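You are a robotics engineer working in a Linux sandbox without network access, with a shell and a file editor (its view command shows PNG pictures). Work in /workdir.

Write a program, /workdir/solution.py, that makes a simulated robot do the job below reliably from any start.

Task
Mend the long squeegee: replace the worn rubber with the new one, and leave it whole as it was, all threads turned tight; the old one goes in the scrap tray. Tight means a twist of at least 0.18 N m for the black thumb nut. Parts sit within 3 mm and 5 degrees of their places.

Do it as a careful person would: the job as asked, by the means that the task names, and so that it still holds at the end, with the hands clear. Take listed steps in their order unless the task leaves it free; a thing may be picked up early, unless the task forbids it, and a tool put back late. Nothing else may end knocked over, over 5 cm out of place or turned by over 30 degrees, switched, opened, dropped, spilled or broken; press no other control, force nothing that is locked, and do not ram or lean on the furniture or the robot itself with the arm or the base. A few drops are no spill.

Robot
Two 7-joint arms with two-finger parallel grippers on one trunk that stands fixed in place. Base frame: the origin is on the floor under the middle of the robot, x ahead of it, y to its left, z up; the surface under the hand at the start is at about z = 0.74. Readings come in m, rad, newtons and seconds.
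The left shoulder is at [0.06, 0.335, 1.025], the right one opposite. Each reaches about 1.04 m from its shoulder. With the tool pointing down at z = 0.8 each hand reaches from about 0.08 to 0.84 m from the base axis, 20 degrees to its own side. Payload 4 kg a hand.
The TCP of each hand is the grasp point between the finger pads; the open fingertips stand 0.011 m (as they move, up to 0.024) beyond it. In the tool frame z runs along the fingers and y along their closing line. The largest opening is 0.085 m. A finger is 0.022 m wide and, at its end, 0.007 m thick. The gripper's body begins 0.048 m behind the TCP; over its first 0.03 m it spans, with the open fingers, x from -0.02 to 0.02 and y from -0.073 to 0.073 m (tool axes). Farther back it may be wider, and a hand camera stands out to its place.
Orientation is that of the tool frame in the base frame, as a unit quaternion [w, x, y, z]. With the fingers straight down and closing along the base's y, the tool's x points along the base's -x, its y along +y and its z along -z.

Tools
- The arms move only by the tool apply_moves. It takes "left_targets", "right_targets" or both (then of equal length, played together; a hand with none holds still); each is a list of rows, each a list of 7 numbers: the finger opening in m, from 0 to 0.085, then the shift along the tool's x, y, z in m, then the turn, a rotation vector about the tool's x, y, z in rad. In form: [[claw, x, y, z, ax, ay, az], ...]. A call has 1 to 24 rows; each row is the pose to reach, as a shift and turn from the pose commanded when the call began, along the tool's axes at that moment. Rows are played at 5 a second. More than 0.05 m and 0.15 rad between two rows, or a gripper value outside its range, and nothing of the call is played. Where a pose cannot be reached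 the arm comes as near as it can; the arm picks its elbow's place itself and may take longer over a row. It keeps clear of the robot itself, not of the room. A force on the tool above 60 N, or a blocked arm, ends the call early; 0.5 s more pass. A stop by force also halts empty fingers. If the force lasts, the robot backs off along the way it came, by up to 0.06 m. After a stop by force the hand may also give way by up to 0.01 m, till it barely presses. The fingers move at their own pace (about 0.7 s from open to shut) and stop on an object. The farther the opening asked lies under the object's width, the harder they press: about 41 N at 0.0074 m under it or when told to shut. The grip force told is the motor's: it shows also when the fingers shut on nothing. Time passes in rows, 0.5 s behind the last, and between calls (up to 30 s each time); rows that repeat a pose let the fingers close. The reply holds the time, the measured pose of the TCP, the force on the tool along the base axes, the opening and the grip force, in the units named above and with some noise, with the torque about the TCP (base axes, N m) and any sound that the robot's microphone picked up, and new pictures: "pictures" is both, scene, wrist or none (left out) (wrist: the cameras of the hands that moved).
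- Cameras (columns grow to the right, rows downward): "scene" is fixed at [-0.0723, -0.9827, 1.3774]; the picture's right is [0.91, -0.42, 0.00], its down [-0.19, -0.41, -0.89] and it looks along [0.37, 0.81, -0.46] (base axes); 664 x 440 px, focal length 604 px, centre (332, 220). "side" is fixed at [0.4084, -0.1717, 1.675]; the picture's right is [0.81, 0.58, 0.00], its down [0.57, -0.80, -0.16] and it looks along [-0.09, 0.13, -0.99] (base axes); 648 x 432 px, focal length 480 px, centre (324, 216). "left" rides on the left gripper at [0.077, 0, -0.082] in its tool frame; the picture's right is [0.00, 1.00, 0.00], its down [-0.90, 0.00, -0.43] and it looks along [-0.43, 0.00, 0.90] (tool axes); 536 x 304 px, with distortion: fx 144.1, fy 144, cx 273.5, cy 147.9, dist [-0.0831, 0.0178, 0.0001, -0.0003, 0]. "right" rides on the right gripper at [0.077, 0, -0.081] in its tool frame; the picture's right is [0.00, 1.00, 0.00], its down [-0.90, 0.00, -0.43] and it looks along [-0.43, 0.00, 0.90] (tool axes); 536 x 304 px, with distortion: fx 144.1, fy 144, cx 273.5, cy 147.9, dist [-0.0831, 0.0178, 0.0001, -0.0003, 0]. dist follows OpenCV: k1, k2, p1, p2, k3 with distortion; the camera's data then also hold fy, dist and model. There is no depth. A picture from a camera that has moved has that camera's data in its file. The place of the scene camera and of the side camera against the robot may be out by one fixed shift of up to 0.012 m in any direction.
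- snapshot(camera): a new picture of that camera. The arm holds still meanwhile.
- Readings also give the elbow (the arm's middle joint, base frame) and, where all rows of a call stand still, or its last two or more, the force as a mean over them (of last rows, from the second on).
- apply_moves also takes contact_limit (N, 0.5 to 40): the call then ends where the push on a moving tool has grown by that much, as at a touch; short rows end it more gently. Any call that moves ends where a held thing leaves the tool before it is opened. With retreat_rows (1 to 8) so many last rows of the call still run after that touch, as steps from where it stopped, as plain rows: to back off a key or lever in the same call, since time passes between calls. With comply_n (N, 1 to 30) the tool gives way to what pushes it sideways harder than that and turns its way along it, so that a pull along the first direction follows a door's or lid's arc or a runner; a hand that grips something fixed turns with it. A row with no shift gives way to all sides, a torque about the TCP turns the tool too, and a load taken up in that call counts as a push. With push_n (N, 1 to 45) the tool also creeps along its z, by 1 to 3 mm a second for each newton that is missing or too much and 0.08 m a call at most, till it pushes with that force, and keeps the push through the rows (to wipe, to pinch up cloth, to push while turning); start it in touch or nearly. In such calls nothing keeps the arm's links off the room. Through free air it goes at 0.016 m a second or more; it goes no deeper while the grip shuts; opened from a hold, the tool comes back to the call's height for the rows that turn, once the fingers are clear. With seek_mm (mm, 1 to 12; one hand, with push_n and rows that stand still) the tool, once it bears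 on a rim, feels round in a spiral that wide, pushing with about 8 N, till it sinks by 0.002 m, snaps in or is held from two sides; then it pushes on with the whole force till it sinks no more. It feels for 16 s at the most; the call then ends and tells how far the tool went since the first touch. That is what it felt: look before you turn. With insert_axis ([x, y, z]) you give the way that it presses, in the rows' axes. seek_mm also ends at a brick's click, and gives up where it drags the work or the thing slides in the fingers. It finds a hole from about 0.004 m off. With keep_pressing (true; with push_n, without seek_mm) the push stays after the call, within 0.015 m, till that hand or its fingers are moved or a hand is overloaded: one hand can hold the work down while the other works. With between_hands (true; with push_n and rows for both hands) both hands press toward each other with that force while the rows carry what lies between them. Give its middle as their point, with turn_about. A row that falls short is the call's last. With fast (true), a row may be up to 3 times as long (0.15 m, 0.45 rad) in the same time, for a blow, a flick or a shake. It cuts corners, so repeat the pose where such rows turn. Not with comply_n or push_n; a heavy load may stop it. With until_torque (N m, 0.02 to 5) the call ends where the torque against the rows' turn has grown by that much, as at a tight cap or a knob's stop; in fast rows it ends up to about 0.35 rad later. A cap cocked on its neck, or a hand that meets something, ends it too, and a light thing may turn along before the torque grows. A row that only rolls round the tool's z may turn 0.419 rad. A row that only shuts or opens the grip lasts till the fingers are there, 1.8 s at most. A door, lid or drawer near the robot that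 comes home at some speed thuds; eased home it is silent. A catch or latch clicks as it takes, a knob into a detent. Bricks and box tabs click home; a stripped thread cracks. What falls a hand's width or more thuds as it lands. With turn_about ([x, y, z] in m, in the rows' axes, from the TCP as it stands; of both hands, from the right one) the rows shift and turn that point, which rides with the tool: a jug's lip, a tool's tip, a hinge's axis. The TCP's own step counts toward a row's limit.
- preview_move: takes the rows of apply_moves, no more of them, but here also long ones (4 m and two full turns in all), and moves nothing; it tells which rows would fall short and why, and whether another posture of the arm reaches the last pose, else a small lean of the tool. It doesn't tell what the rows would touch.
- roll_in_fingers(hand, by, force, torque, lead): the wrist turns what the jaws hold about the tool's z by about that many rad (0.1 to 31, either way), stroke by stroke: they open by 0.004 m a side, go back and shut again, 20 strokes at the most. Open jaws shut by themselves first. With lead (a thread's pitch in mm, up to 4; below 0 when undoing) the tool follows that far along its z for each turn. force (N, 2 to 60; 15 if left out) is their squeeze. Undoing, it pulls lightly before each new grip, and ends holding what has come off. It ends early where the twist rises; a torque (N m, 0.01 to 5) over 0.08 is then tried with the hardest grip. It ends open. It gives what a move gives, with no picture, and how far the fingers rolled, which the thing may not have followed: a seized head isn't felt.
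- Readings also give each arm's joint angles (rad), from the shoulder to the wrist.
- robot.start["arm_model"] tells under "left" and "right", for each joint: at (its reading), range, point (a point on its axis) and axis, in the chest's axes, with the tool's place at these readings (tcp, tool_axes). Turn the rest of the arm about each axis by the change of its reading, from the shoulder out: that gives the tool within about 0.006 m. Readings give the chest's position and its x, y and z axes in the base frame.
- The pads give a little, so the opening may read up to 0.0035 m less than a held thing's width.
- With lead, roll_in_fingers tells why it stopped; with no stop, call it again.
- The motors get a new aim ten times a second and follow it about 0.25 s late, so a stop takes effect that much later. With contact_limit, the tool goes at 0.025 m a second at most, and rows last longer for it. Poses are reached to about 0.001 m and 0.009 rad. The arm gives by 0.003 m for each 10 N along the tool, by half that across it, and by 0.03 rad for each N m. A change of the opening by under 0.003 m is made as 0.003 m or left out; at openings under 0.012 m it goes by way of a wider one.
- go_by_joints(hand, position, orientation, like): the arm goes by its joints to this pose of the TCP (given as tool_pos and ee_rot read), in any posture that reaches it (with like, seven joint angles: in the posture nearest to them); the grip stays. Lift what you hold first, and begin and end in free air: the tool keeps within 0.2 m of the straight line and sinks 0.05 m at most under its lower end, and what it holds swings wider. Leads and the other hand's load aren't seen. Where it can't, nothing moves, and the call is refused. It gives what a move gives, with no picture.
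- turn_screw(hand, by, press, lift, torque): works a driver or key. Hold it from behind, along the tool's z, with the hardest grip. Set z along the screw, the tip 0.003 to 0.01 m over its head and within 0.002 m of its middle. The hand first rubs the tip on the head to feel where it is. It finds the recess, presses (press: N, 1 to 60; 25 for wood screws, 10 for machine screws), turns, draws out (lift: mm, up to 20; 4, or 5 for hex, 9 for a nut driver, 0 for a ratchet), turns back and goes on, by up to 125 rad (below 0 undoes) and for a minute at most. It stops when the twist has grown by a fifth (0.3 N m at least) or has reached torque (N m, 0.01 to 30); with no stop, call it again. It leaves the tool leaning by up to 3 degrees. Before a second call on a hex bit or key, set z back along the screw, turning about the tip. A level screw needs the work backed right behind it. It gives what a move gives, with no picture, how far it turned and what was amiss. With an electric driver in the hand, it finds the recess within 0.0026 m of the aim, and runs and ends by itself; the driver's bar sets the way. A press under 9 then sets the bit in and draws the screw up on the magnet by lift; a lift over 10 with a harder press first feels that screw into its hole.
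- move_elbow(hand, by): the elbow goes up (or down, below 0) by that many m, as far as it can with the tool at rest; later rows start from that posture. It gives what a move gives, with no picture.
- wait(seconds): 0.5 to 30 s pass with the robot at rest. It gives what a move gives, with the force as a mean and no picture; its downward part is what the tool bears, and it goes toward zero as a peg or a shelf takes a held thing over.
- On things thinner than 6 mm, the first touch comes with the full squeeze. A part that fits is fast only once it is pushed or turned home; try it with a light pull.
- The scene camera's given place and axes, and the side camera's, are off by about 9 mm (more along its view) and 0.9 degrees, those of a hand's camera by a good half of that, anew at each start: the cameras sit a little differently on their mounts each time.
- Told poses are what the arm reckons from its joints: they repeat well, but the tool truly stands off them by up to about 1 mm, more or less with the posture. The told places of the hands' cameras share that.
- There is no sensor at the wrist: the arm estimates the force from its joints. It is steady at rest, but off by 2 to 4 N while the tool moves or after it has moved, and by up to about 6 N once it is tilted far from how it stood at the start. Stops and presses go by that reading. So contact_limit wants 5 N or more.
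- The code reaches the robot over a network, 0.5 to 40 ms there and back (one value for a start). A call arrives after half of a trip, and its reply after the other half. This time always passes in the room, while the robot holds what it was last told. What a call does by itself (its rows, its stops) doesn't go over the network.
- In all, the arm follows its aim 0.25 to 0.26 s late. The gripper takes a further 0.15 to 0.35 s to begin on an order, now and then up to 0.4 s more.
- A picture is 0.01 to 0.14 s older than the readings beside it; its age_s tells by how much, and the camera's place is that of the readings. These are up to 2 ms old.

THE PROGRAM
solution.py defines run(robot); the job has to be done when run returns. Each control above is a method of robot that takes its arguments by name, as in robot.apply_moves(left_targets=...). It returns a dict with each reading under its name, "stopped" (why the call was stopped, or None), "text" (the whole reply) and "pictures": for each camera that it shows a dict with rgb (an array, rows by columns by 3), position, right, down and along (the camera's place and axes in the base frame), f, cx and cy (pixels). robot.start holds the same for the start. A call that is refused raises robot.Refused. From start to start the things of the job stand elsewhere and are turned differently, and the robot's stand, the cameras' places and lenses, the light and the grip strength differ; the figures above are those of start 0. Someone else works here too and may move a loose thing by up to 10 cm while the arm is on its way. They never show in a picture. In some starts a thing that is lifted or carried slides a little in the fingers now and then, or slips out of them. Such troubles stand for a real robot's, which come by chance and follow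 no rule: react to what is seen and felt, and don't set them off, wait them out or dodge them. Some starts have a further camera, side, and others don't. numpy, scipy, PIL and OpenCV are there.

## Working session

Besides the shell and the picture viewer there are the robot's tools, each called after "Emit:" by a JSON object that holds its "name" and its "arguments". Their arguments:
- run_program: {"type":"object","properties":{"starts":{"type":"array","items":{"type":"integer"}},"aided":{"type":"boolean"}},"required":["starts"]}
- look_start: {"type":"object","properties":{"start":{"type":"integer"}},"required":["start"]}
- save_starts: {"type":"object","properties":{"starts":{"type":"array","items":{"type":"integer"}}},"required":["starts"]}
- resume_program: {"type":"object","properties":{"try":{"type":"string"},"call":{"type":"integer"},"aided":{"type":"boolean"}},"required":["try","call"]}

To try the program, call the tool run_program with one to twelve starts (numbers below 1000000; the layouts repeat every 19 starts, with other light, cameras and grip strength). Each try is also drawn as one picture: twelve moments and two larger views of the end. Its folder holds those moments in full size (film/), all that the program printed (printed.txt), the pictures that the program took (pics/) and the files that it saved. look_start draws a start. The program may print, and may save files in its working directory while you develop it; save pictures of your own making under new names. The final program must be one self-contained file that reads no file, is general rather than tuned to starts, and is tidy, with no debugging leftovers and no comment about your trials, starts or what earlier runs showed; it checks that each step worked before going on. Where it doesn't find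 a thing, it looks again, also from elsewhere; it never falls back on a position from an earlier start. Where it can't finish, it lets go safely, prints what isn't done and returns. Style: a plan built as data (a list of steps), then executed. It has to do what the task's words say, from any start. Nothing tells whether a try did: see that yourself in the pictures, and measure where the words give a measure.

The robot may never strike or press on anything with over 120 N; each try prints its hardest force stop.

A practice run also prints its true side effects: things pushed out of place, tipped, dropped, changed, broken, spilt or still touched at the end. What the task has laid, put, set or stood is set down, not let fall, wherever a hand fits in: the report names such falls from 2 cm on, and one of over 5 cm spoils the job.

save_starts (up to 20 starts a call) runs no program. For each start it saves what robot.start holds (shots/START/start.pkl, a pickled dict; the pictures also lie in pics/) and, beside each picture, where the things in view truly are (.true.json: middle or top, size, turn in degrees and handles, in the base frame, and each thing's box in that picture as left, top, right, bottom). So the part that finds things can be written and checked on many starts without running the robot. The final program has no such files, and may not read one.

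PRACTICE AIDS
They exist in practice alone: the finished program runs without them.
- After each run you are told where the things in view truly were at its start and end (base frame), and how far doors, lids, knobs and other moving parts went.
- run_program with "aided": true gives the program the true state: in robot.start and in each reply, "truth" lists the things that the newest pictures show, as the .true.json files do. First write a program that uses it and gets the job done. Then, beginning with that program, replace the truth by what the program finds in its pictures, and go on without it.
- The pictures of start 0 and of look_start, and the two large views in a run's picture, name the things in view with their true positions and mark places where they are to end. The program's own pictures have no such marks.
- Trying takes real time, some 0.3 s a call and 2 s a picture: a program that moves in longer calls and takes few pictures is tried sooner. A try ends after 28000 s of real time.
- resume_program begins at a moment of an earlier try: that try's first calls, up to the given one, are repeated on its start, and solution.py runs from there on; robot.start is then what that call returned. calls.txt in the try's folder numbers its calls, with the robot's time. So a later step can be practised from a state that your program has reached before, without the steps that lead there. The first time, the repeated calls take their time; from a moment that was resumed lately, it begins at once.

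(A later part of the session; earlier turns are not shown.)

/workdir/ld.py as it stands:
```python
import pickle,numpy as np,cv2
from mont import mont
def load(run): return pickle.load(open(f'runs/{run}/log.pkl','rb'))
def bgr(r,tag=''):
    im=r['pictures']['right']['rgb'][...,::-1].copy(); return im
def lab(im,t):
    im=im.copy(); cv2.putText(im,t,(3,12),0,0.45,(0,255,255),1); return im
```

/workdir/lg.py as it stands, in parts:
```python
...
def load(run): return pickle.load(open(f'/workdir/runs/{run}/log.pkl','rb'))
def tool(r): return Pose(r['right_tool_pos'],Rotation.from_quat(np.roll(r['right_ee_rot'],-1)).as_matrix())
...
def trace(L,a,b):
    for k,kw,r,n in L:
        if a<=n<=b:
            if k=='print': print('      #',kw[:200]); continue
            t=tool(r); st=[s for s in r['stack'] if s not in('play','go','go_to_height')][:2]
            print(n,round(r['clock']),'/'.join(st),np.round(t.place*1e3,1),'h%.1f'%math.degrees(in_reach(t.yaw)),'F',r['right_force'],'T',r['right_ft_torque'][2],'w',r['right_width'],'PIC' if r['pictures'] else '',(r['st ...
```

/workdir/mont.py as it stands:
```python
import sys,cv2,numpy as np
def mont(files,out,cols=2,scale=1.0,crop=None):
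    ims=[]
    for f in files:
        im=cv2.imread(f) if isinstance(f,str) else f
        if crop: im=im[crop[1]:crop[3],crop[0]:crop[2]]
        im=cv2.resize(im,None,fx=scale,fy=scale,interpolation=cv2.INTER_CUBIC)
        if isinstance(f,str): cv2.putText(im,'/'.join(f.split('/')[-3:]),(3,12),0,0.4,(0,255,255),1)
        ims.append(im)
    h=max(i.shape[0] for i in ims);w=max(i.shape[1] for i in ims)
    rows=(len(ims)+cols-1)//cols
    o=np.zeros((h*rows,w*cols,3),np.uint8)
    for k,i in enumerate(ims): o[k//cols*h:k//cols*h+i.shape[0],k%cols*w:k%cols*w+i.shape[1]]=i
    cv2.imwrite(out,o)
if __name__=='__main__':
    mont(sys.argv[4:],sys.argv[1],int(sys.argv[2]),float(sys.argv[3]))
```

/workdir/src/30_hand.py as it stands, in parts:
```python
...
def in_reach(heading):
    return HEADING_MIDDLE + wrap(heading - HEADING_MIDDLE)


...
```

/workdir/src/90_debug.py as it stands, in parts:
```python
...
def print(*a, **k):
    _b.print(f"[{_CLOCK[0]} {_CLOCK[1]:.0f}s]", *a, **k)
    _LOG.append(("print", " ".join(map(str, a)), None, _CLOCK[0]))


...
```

```bash
cd /workdir && python3 - <<'EOF'
from lg import *
for run in ('010_start0','010_start5','010_start14'):
    L=load(run)
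    print(run)
    rows=[];prev=None
    for k,kw,r,n in L:
        if r and 'until_torque' in kw:
            rows.append(f"{n}:h{math.degrees(in_reach(tool(r).yaw)):.0f} T{r['right_ft_torque'][2]}{'*' if r['stopped'] else ''} z{r['right_tool_pos'][2]*1e3:.1f}")
    print(' | '.join(rows[:22]))
    print([r['stopped'] for k,kw,r,n in L if r and 'until_torque' in kw and r['stopped']][:60:12])
    print([kw for k,kw,r,n in L if k=='print' and ('stroke' in kw and 'off' not in kw or 'rests' in kw or 'missed' in kw or '!' in kw)])
L=load('010_start0'); trace(L,424,461); trace(L,1206,1218)
EOF
```

```text
010_start0
407:h10 T0.04 z804.3 | 418:h-20 T-0.07 z804.4 | 419:h-50 T-0.05 z804.3 | 420:h-80 T0.02 z804.2 | 421:h-110 T-0.02 z804.2 | 422:h-140 T0.04 z804.1 | 423:h-170 T-0.03 z804.0 | 424:h-200 T0.08 z803.6 | 425:h-230 T0.2 z804.1 | 436:h-255 T-0.09* z804.2 | 450:h36 T-0.12* z804.9 | 461:h32 T-0.08* z805.2 | 472:h30 T-0.25* z805.2 | 483:h27 T-0.19* z805.3 | 494:h12 T-0.17* z805.4 | 505:h10 T-0.31* z805.4 | 516:h7 T-0.3* z805.4 | 527:h6 T-0.17* z805.4 | 538:h4 T-0.22* z805.4 | 549:h3 T-0.2* z805.3 | 560:h0 T-0.25* z805.5 | 571:h-1 T-0.17* z805.3
['stopped in row 6 (right hand): the torque grew by the amount asked; the commanded pose is now the measured one', 'stopped in row 2 (right hand): the torque grew by the amount asked; the commanded pose is now the measured one', 'stopped in row 2 (right hand): the torque grew by the amount asked; the commanded pose is now the measured one', 'stopped in row 2 (right hand): the torque grew by the amount asked; the commanded pose is now the measured one', 'stopped in row 2 (right hand): the torque grew by the amount asked; the commanded pose is now the measured one']
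['nut 2 rests -0.0003 [-0.8 -0.2  9.3]', 'stroke 0 True z 0.8090 0.8074 T 0.15', 'stroke 1 True z 0.8077 0.8067 T 0.01', 'stroke 2 True z 0.8073 0.8066 T 0.05', 'stroke 3 True z 0.8069 0.8058 T -0.04', 'stroke 4 True z 0.8054 0.8048 T 0.12', 'stroke 5 True z 0.8052 0.8045 T 0.02']
010_start5
425:h10 T0.12 z804.5 | 436:h-20 T0.0 z804.3 | 437:h-50 T0.07 z804.2 | 438:h-80 T0.0 z804.0 | 439:h-110 T-0.02 z804.0 | 440:h-140 T-0.03 z803.9 | 441:h-170 T0.05 z803.6 | 442:h-200 T0.17 z803.5 | 453:h-230 T0.13 z803.4 | 454:h-235 T0.06* z803.3 | 465:h-239 T-0.07* z803.3 | 476:h-242 T-0.16* z803.3 | 487:h-243 T-0.04* z803.4 | 498:h-247 T-0.18* z803.4 | 512:h23 T-0.07* z803.6 | 523:h22 T-0.22* z803.6 | 534:h21 T-0.13* z803.6 | 545:h19 T-0.28* z803.6 | 556:h17 T-0.18* z803.6 | 567:h16 T-0.22* z803.6 | 578:h15 T-0.29* z803.6 | 589:h13 T-0.2* z803.4
['stopped in row 3 (right hand): the torque grew by the amount asked; the commanded pose is now the measured one', 'stopped in row 2 (right hand): the torque grew by the amount asked; the commanded pose is now the measured one', 'stopped in row 2 (right hand): the torque grew by the amount asked; the commanded pose is now the measured one', 'stopped in row 2 (right hand): the torque grew by the amount asked; the commanded pose is now the measured one', 'stopped in row 2 (right hand): the torque grew by the amount asked; the commanded pose is now the measured one']
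['nut 2 rests 0.0000 [ 0.7 -0.   9.4]', 'stroke 0 True z 0.8094 0.8078 T 0.08', 'stroke 1 True z 0.8079 0.8064 T 0.05', 'stroke 2 True z 0.8054 0.8041 T 0.03', 'stroke 3 True z 0.8065 0.8046 T -0.16', 'stroke 4 True z 0.8068 0.8045 T -0.1', 'stroke 5 True z 0.8053 0.8033 T 0.0']
010_start14
459:h19 T-0.14* z804.2 | 470:h-11 T-0.13 z804.2 | 471:h-40 T-0.13 z804.2 | 472:h-71 T-0.2 z804.1 | 473:h-101 T-0.13 z804.0 | 474:h-130 T-0.15 z803.9 | 475:h-161 T-0.07 z803.9 | 476:h-191 T-0.23 z803.8 | 477:h-220 T0.02 z804.2 | 488:h-240 T-0.31* z804.1 | 499:h-243 T-0.32* z804.0 | 510:h-245 T-0.31* z803.9 | 521:h-248 T-0.43* z803.9 | 535:h37 T-0.37* z804.3 | 546:h28 T-0.25* z803.7 | 557:h24 T-0.28* z803.7 | 568:h19 T-0.52* z803.6 | 579:h18 T-0.25* z803.6 | 590:h16 T-0.4* z803.5 | 601:h14 T-0.34* z803.4 | 612:h13 T-0.27* z803.3 | 623:h11 T-0.37* z803.2
['stopped in row 5 (right hand): the torque grew by the amount asked; the commanded pose is now the measured one', 'stopped in row 2 (right hand): the torque grew by the amount asked; the commanded pose is now the measured one', 'stopped in row 2 (right hand): the torque grew by the amount asked; the commanded pose is now the measured one', 'stopped in row 2 (right hand): the torque grew by the amount asked; the commanded pose is now the measured one', 'stopped in row 2 (right hand): the torque grew by the amount asked; the commanded pose is now the measured one']
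['nut 2 rests 0.0024 [-0.6 -0.   9. ]', 'nut 2 rests 0.0031 [0.1 0.1 9. ]', 'nut 2 rests 0.0030 [-0.  -0.2  9. ]', 'nut 2 rests 0.0023 [-0.4  0.1  9. ]', 'nut 2 rests 0.0029 [-0.2  0.   9. ]', 'nut 2 rests 0.0030 [-0.3 -0.1  9. ]', 'nut 2 rests 0.0029 [-0.3 -0.2  9. ]', 'nut 2 rests 0.0030 [-0.4 -0.1  9. ]', 'nut 2 rests -0.0002 [-0.2  0.1  9. ]', 'stroke 0 True z 0.8088 0.8081 T -0.22', 'stroke 1 True z 0.8063 0.8056 T -0.23', 'stroke 2 True z 0.8053 0.8049 T -0.26', 'stroke 3 True z 0.8065 0.8058 T -0.16', 'stroke 4 True z 0.8060 0.8051 T -0.16', 'stroke 5 True z 0.8051 0.8044 T -0.12']
424 738 roll/turn_tight [478.4  10.1 803.6] h-199.8 F [-1.5, 2.8, 4.2] T 0.08 w 0.024  
      #    turn h -200 True T 0.08
425 739 roll/turn_tight [478.7  10.2 804.1] h-229.8 F [-1.8, 4.0, 2.7] T 0.2 w 0.024  
      #    turn h -230 True T 0.2
426 740 mean_torque/turn_tight [478.2   9.9 804.1] h-229.9 F [-2.5, 3.7, 3.1] T 0.11 w 0.024  
427 741 mean_torque/turn_tight [478.3  10.1 803.5] h-229.9 F [-2.4, 4.1, 2.5] T 0.13 w 0.024  
428 742 mean_torque/turn_tight [478.3  10.1 803.6] h-229.9 F [-2.2, 4.2, 2.5] T 0.11 w 0.024  
429 743 mean_torque/turn_tight [478.3  10.1 803.6] h-229.9 F [-2.6, 4.2, 2.5] T 0.12 w 0.024  
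430 745 set_fingers/turn_tight [478.9   9.3 804.4] h-230.1 F [-2.4, 2.8, 3.6] T 0.06 w 0.0371  
431 746 mean_torque/turn_tight [478.8   9.3 804.2] h-229.9 F [-2.3, 2.7, 3.5] T 0.06 w 0.0371  
432 747 mean_torque/turn_tight [478.8   9.3 804.2] h-229.9 F [-2.3, 2.8, 3.7] T 0.06 w 0.0371  
433 748 mean_torque/turn_tight [478.8   9.4 804.2] h-229.9 F [-2.3, 2.8, 3.6] T 0.06 w 0.0371  
434 749 mean_torque/turn_tight [478.8   9.3 804.2] h-229.9 F [-2.2, 2.8, 3.6] T 0.06 w 0.0371  
      #    twist 0.06 free 0.06
435 750 set_fingers/turn_tight [478.8   9.4 804.3] h-229.9 F [-1.7, 2.7, 4.1] T -0.02 w 0.024  
436 752 roll/turn_tight [478.8   9.4 804.2] h-254.9 F [-1.0, 2.7, 1.3] T -0.09 w 0.024  stopped in row 6 (right hand): the torque grew by the amount
      #    turn h -255 False T -0.09
437 753 mean_torque/turn_tight [478.9   9.5 804.2] h-254.7 F [-1.6, 1.9, 1.1] T -0.12 w 0.024  
438 754 mean_torque/turn_tight [479.    9.6 804.2] h-254.7 F [-1.5, 1.6, 1.9] T -0.11 w 0.024  
439 755 mean_torque/turn_tight [479.1   9.6 804.2] h-254.6 F [-0.9, 2.2, 1.9] T 0.02 w 0.024  
440 756 mean_torque/turn_tight [479.1   9.6 804.2] h-254.6 F [-0.8, 1.6, 2.1] T -0.19 w 0.024  
441 757 set_fingers/turn_tight [479.2   9.7 804.3] h-254.6 F [-0.3, 2.7, 1.4] T 0.0 w 0.0371  
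442 758 mean_torque/turn_tight [479.1   9.7 804.3] h-254.6 F [-0.3, 2.7, 1.4] T 0.0 w 0.0371  
443 759 mean_torque/turn_tight [479.1   9.7 804.2] h-254.6 F [-0.3, 2.7, 1.4] T 0.0 w 0.0371  
444 760 mean_torque/turn_tight [479.1   9.7 804.2] h-254.6 F [-0.3, 2.8, 1.4] T -0.01 w 0.0371  
445 761 mean_torque/turn_tight [479.1   9.7 804.2] h-254.6 F [-0.4, 2.7, 1.4] T -0.01 w 0.0371  
      #    twist -0.10 free -0.01
446 762 set_fingers/regrip [479.1   9.7 804.2] h-254.6 F [-0.3, 2.8, 1.4] T -0.01 w 0.0371  
447 767 roll/regrip [478.9   9.7 804. ] h40.5 F [-0.4, 2.0, 3.0] T 0.03 w 0.0371  
448 768 regrip/turn_tight [478.8   9.7 804.9] h40.3 F [0.1, 0.8, 1.9] T 0.01 w 0.0371  
449 769 set_fingers/regrip [478.8   9.7 804.9] h39.9 F [0.7, 1.1, 2.9] T 0.04 w 0.0259  
450 770 roll/turn_tight [478.5   9.7 804.9] h36.3 F [-1.9, -0.5, 2.0] T -0.12 w 0.0259  stopped in row 3 (right hand): the torque grew by the amount
      #    turn h 36 False T -0.12
451 771 mean_torque/turn_tight [478.6   9.8 804.9] h36.4 F [-2.8, 0.1, 2.0] T -0.04 w 0.0259  
452 772 mean_torque/turn_tight [478.7   9.8 804.9] h36.5 F [-2.0, 0.8, 1.9] T 0.02 w 0.0259  
453 773 mean_torque/turn_tight [478.8   9.8 804.9] h36.5 F [-2.1, 0.4, 1.9] T 0.09 w 0.0259  
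454 774 mean_torque/turn_tight [478.6  10.  805.1] h36.5 F [-1.6, -0.1, 2.0] T 0.03 w 0.0259  
455 775 set_fingers/turn_tight [478.7  10.  805.1] h36.5 F [-0.9, 0.0, 1.9] T 0.06 w 0.0368  
456 776 mean_torque/turn_tight [478.6  10.  805.1] h36.5 F [-1.1, 0.1, 1.9] T 0.06 w 0.0368  
457 777 mean_torque/turn_tight [478.6  10.  805.1] h36.5 F [-1.0, 0.0, 1.9] T 0.06 w 0.0368  
458 778 mean_torque/turn_tight [478.6  10.  805.1] h36.5 F [-1.0, 0.1, 2.0] T 0.07 w 0.0368  
459 779 mean_torque/turn_tight [478.6  10.  805.1] h36.5 F [-1.0, 0.0, 1.9] T 0.07 w 0.0368  
      #    twist -0.04 free 0.07
460 780 set_fingers/turn_tight [478.6  10.  805.2] h36.5 F [-1.1, 0.0, 1.9] T 0.11 w 0.0259  
461 782 roll/turn_tight [478.6   9.9 805.2] h31.6 F [-2.0, 0.9, 2.3] T -0.08 w 0.0259  stopped in row 3 (right hand): the torque grew by the amount
      #    turn h 32 False T -0.08
1206 1543 mean_torque/turn_tight [475.6  12.6 806.1] h-29.2 F [-1.3, 0.3, 1.8] T -0.01 w 0.0371  
1207 1544 mean_torque/turn_tight [475.6  12.6 806.1] h-29.2 F [-1.3, 0.4, 1.7] T -0.01 w 0.0371  
      #    twist 0.02 free -0.02
1208 1546 set_fingers/turn_tight [475.5  12.6 806.1] h-29.1 F [-1.9, -0.7, 2.2] T -0.07 w 0.024  
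1209 1546 roll/turn_tight [475.3  12.8 806.1] h-29.5 F [-3.3, 1.7, 3.0] T -0.06 w 0.0243  stopped in row 2 (right hand): the torque grew by the amount
      #    turn h -30 False T -0.06
1210 1547 mean_torque/turn_tight [475.4  12.7 806.1] h-29.4 F [-3.1, 1.2, 5.3] T 0.05 w 0.024  
1211 1548 mean_torque/turn_tight [475.4  12.7 806.1] h-29.4 F [-3.5, 0.6, 4.0] T 0.05 w 0.024  
1212 1549 mean_torque/turn_tight [475.4  12.7 806.1] h-29.3 F [-3.4, 0.6, 4.8] T 0.12 w 0.024  
1213 1550 mean_torque/turn_tight [475.4  12.8 806.1] h-29.3 F [-2.6, 2.1, 3.4] T 0.19 w 0.024  
1214 1551 set_fingers/turn_tight [475.5  12.8 806.1] h-29.3 F [-1.6, 1.7, 3.5] T 0.01 w 0.0371  
1215 1552 mean_torque/turn_tight [475.4  12.8 806.1] h-29.3 F [-1.6, 1.7, 3.5] T 0.01 w 0.0371  
1216 1553 mean_torque/turn_tight [475.4  12.8 806.1] h-29.3 F [-1.6, 1.7, 3.4] T 0.0 w 0.0371  
1217 1554 mean_torque/turn_tight [475.4  12.8 806.1] h-29.3 F [-1.5, 1.7, 3.4] T 0.02 w 0.0371  
1218 1555 mean_torque/turn_tight [475.4  12.8 806.1] h-29.3 F [-1.6, 1.7, 3.4] T 0.01 w 0.0371  
      #    twist 0.09 free 0.01
      # Could not screw nut 3 tight: the nut does not get tight.
      # Not done: screw nut 3 tight; set nut 2 on its stud; screw nut 2 tight; set nut 1 on its stud; screw nut 1 tight; check that nut 3 is still tight; check that nut 2 is still tight; check that nut 1 is s
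```

```bash
cd /workdir && cat build.sh && cat src/10_head.py && cat src/30_hand.py
```

```text
#!/bin/sh
cd /workdir
if [ "$1" = final ]; then cat src/10_head.py src/20_vision.py src/30_hand.py src/40_job.py > solution.py
else cat src/10_head.py src/20_vision.py src/30_hand.py src/40_job.py src/90_debug.py $1 > solution.py; fi
python3 -c "import ast;ast.parse(open('solution.py').read())" && python3 -m pyflakes solution.py 2>/dev/null; wc -l solution.py
"""Mend the long squeegee: nuts and clamp bar off, worn rubber to the scrap tray, new rubber on,
bar and nuts back, nuts tight.  The right hand does the work and sees with its own camera."""
import itertools
import math
from dataclasses import dataclass

import cv2
import numpy as np
from scipy.optimize import least_squares
from scipy.spatial.transform import Rotation

# ---------------------------------------------------------------- the parts (m)
TABLE_Z = 0.74
PLATE_Z = TABLE_Z + 0.022           # the squeegee's plate, which carries the studs
HANDLE_Z = TABLE_Z + 0.033
STUD_Z = TABLE_Z + 0.048            # tips of the studs
STUDS = (-0.07, 0.0, 0.07)          # along the squeegee
PLATE_FRONT = -0.012                # across it, from the studs toward the handle
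PLATE_BACK = 0.032
HANDLE_MIDDLE = 0.058
HALF_LENGTH = 0.1
HOLE_RADIUS = 0.0034
NUT_HEIGHT = 0.015
NUT_WIDTH = 0.026
RING_RADIUS = 0.0055                # the nut's brass insert
LEAD = 0.001                        # of the thread, a turn
TRAY_LENGTH = 0.245
TRAY_WIDTH = 0.09
TRAY_FLOOR = TABLE_Z + 0.004
TRAY_RIM = TABLE_Z + 0.025


@dataclass(frozen=True)
class Strip:
    """A flat part with three holes.  Its frame lies in the middle hole on the top face, with y
    along the holes and x toward the squeegee's handle."""
    name: str
    colour: str
    front: float
    back: float
    thickness: float
    seat_z: float                   # of its underside on the squeegee

    @property
    def width(self):
        return self.back - self.front

    @property
    def middle(self):
        return (self.back + self.front) / 2


WORN = Strip("worn rubber", "orange", -0.034, 0.012, 0.009, PLATE_Z)
NEW = Strip("new rubber", "green", -0.034, 0.012, 0.009, PLATE_Z)
BAR = Strip("clamp bar", "grey", -0.011, 0.011, 0.008, PLATE_Z + NEW.thickness)
BAR_Z = BAR.seat_z + BAR.thickness
NUT_Z = BAR_Z + NUT_HEIGHT          # top of a nut that is screwed home

DOWN = np.diag([-1.0, 1.0, -1.0])   # tool axes with the fingers down, at heading 0
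UP = np.array([0.0, 0.0, 1.0])


class Trouble(Exception):
    """A step did not work out."""


class Lost(Trouble):
    """What the hand carried is no longer in it."""


# ---------------------------------------------------------------- geometry
def spin(angle):
    return Rotation.from_rotvec([0.0, 0.0, angle]).as_matrix()


def wrap(angle, period=2 * math.pi):
    return (angle + period / 2) % period - period / 2


def at_height(point, z):
    return np.array([point[0], point[1], z])


def flat_distance(a, b):
    return math.hypot(a[0] - b[0], a[1] - b[1])


class Pose:
    def __init__(self, place, axes):
        self.place = np.asarray(place, float)
        self.axes = np.asarray(axes, float)

    def __call__(self, points):
        return np.asarray(points, float) @ self.axes.T + self.place

    def __matmul__(self, other):
        return Pose(self(other.place), self.axes @ other.axes)

    def inverse(self):
        return Pose(-self.place @ self.axes, self.axes.T)

    def nudged(self, step):
        """Shifted by step[:3] and turned by step[3:], both in its own axes."""
        return self @ Pose(step[:3], Rotation.from_rotvec(step[3:]).as_matrix())

    def step_to(self, other):
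        """The step that nudges this pose onto the other."""
        local = self.inverse() @ other
        return np.concatenate([local.place, Rotation.from_matrix(local.axes).as_rotvec()])

    def raised(self, height):
        return Pose(self.place + height * UP, self.axes)

    @property
    def yaw(self):
        return math.atan2(-self.axes[0, 1], self.axes[1, 1])

    @property
    def tilt(self):
        return math.acos(min(1.0, abs(self.axes[2, 2])))




# ---------------------------------------------------------------- moving
FULL_OPENING = 0.085
HEADING_MIDDLE = math.radians(-120)     # of the range of headings that the wrist can turn through
HEADING_LOW = math.radians(-275)
HEADING_HIGH = math.radians(40)
STROKE = HEADING_HIGH - HEADING_LOW
ALONG = math.radians(-90)               # the heading that grips a strip across
WORK_POSTURE = [0.0, 0.5, -0.85, 1.55, 0.4, 1.35, 2.3]


def in_reach(heading):
    return HEADING_MIDDLE + wrap(heading - HEADING_MIDDLE)


def pointing_down(place, heading):
    return Pose(place, spin(heading) @ DOWN)


def grip_height(underside, width):
    """The TCP's height at which the fingertips stay just clear of what a part rests on."""
    return underside + 0.0015 + np.interp(width, (0.022, 0.044, FULL_OPENING), (0.0227, 0.021, 0.011))


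class Hand:
    """One arm.  aim is the pose last commanded, from which the robot counts its rows."""

    def __init__(self, robot, side):
        self.robot, self.side, self.reply = robot, side, robot.start
        self.opening = min(self.width, FULL_OPENING)
        self.aim = self.tool
        self.mount = np.zeros(6)

    def reading(self, name):
        return self.reply[f"{self.side}_{name}"]

    @property
    def tool(self):
        turn = Rotation.from_quat(np.roll(self.reading("ee_rot"), -1))
        return Pose(self.reading("tool_pos"), turn.as_matrix())

    @property
    def width(self):
        return self.reading("width")

    @property
    def z(self):
        return self.reading("tool_pos")[2]

    @property
    def heading(self):
        return in_reach(self.aim.yaw)

    def play(self, rows, **options):
        """Play rows; True if nothing stopped them."""
        rows = [[float(value) for value in row] for row in rows]
        self.reply = self.robot.apply_moves(**{f"{self.side}_targets": rows}, **options)
        self.opening = rows[-1][0]
        wanted = self.aim.nudged(rows[-1][1:])
        miss = wanted.step_to(self.tool)
        astray = np.linalg.norm(miss[:3]) > 0.004 or np.linalg.norm(miss[3:]) > 0.04
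        stopped = bool(self.reply["stopped"])
        self.aim = self.tool if stopped or astray or "push_n" in options else wanted.nudged(0.3 * miss)
        return not stopped

    def go(self, goal, step=0.04, rest=0, **options):
        """Go straight to a pose, turning the way that the wrist allows; True if nothing stopped it."""
        def numbers(pose):
            heading = in_reach(pose.yaw)
            lean = Rotation.from_matrix(spin(-heading) @ pose.axes @ DOWN).as_rotvec()
            return np.array([*pose.place, *lean, heading])

        start, end = numbers(self.aim), numbers(goal)
        count = math.ceil(max(np.linalg.norm((end - start)[:3]) / step,
                              np.linalg.norm((end - start)[3:]) / 0.125, 1))
        way = [Pose(v[:3], spin(v[6]) @ Rotation.from_rotvec(v[3:6]).as_matrix() @ DOWN)
               for v in np.linspace(start, end, count + 1)[1:]] + [goal] * rest
        for first in range(0, len(way), 22):
            rows = [[self.opening, *self.aim.step_to(pose)] for pose in way[first:first + 22]]
            if not self.play(rows, **options):
                return False
        if np.linalg.norm(self.tool.place - goal.place) > 0.008:
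            raise Trouble(f"the {self.side} hand fell short of {np.round(goal.place, 3)}")
        return True

    def go_to_height(self, z, **options):
        return self.go(Pose(at_height(self.aim.place, z), self.aim.axes), **options)

    def settle_at(self, goal):
        """Go to a pose and correct what is missed; True if nothing stopped it."""
        for _ in range(6):
            if not self.go(goal, rest=1):
                return False
            miss = goal.step_to(self.tool)
            if math.hypot(miss[0], miss[1]) < 0.0004 and abs(miss[5]) < 0.003:
                break
        return True

    def feel_down(self, goal, step=0.0015, limit=7):
        """Go slowly down to a pose; True if something was touched on the way."""
        return not self.go(goal, step=step, contact_limit=limit)

    def set_fingers(self, opening):
        self.play([[opening, 0, 0, 0, 0, 0, 0]])

    def roll(self, angle, rise=0.0, rate=0.41, **options):
        """Turn about the fingers, anticlockwise from above; True if nothing stopped it."""
        parts = np.linspace(0, 1, math.ceil(abs(angle) / rate) + 1)[1:]
        return self.play([[self.opening, 0, 0, -rise * k, 0, 0, -angle * k] for k in parts], **options)

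    def mean_torque(self, count=4):
        """About the vertical, at rest."""
        torques = []
        for _ in range(count):
            self.reply = self.robot.wait(seconds=0.5)
            torques.append(self.reading("ft_torque")[2])
        return float(np.mean(torques))

    def look(self):
        self.play([[self.opening, 0, 0, 0, 0, 0, 0]], pictures="wrist")
        return View(self.reply["pictures"][self.side], self.tool, self.width, self.mount)

    def take_posture(self, goal, joints):
        turn = np.roll(Rotation.from_matrix(goal.axes).as_quat(), 1)
        self.reply = self.robot.go_by_joints(hand=self.side, position=goal.place.tolist(),
                                             orientation=turn.tolist(), like=joints)
        self.aim = self.tool
```

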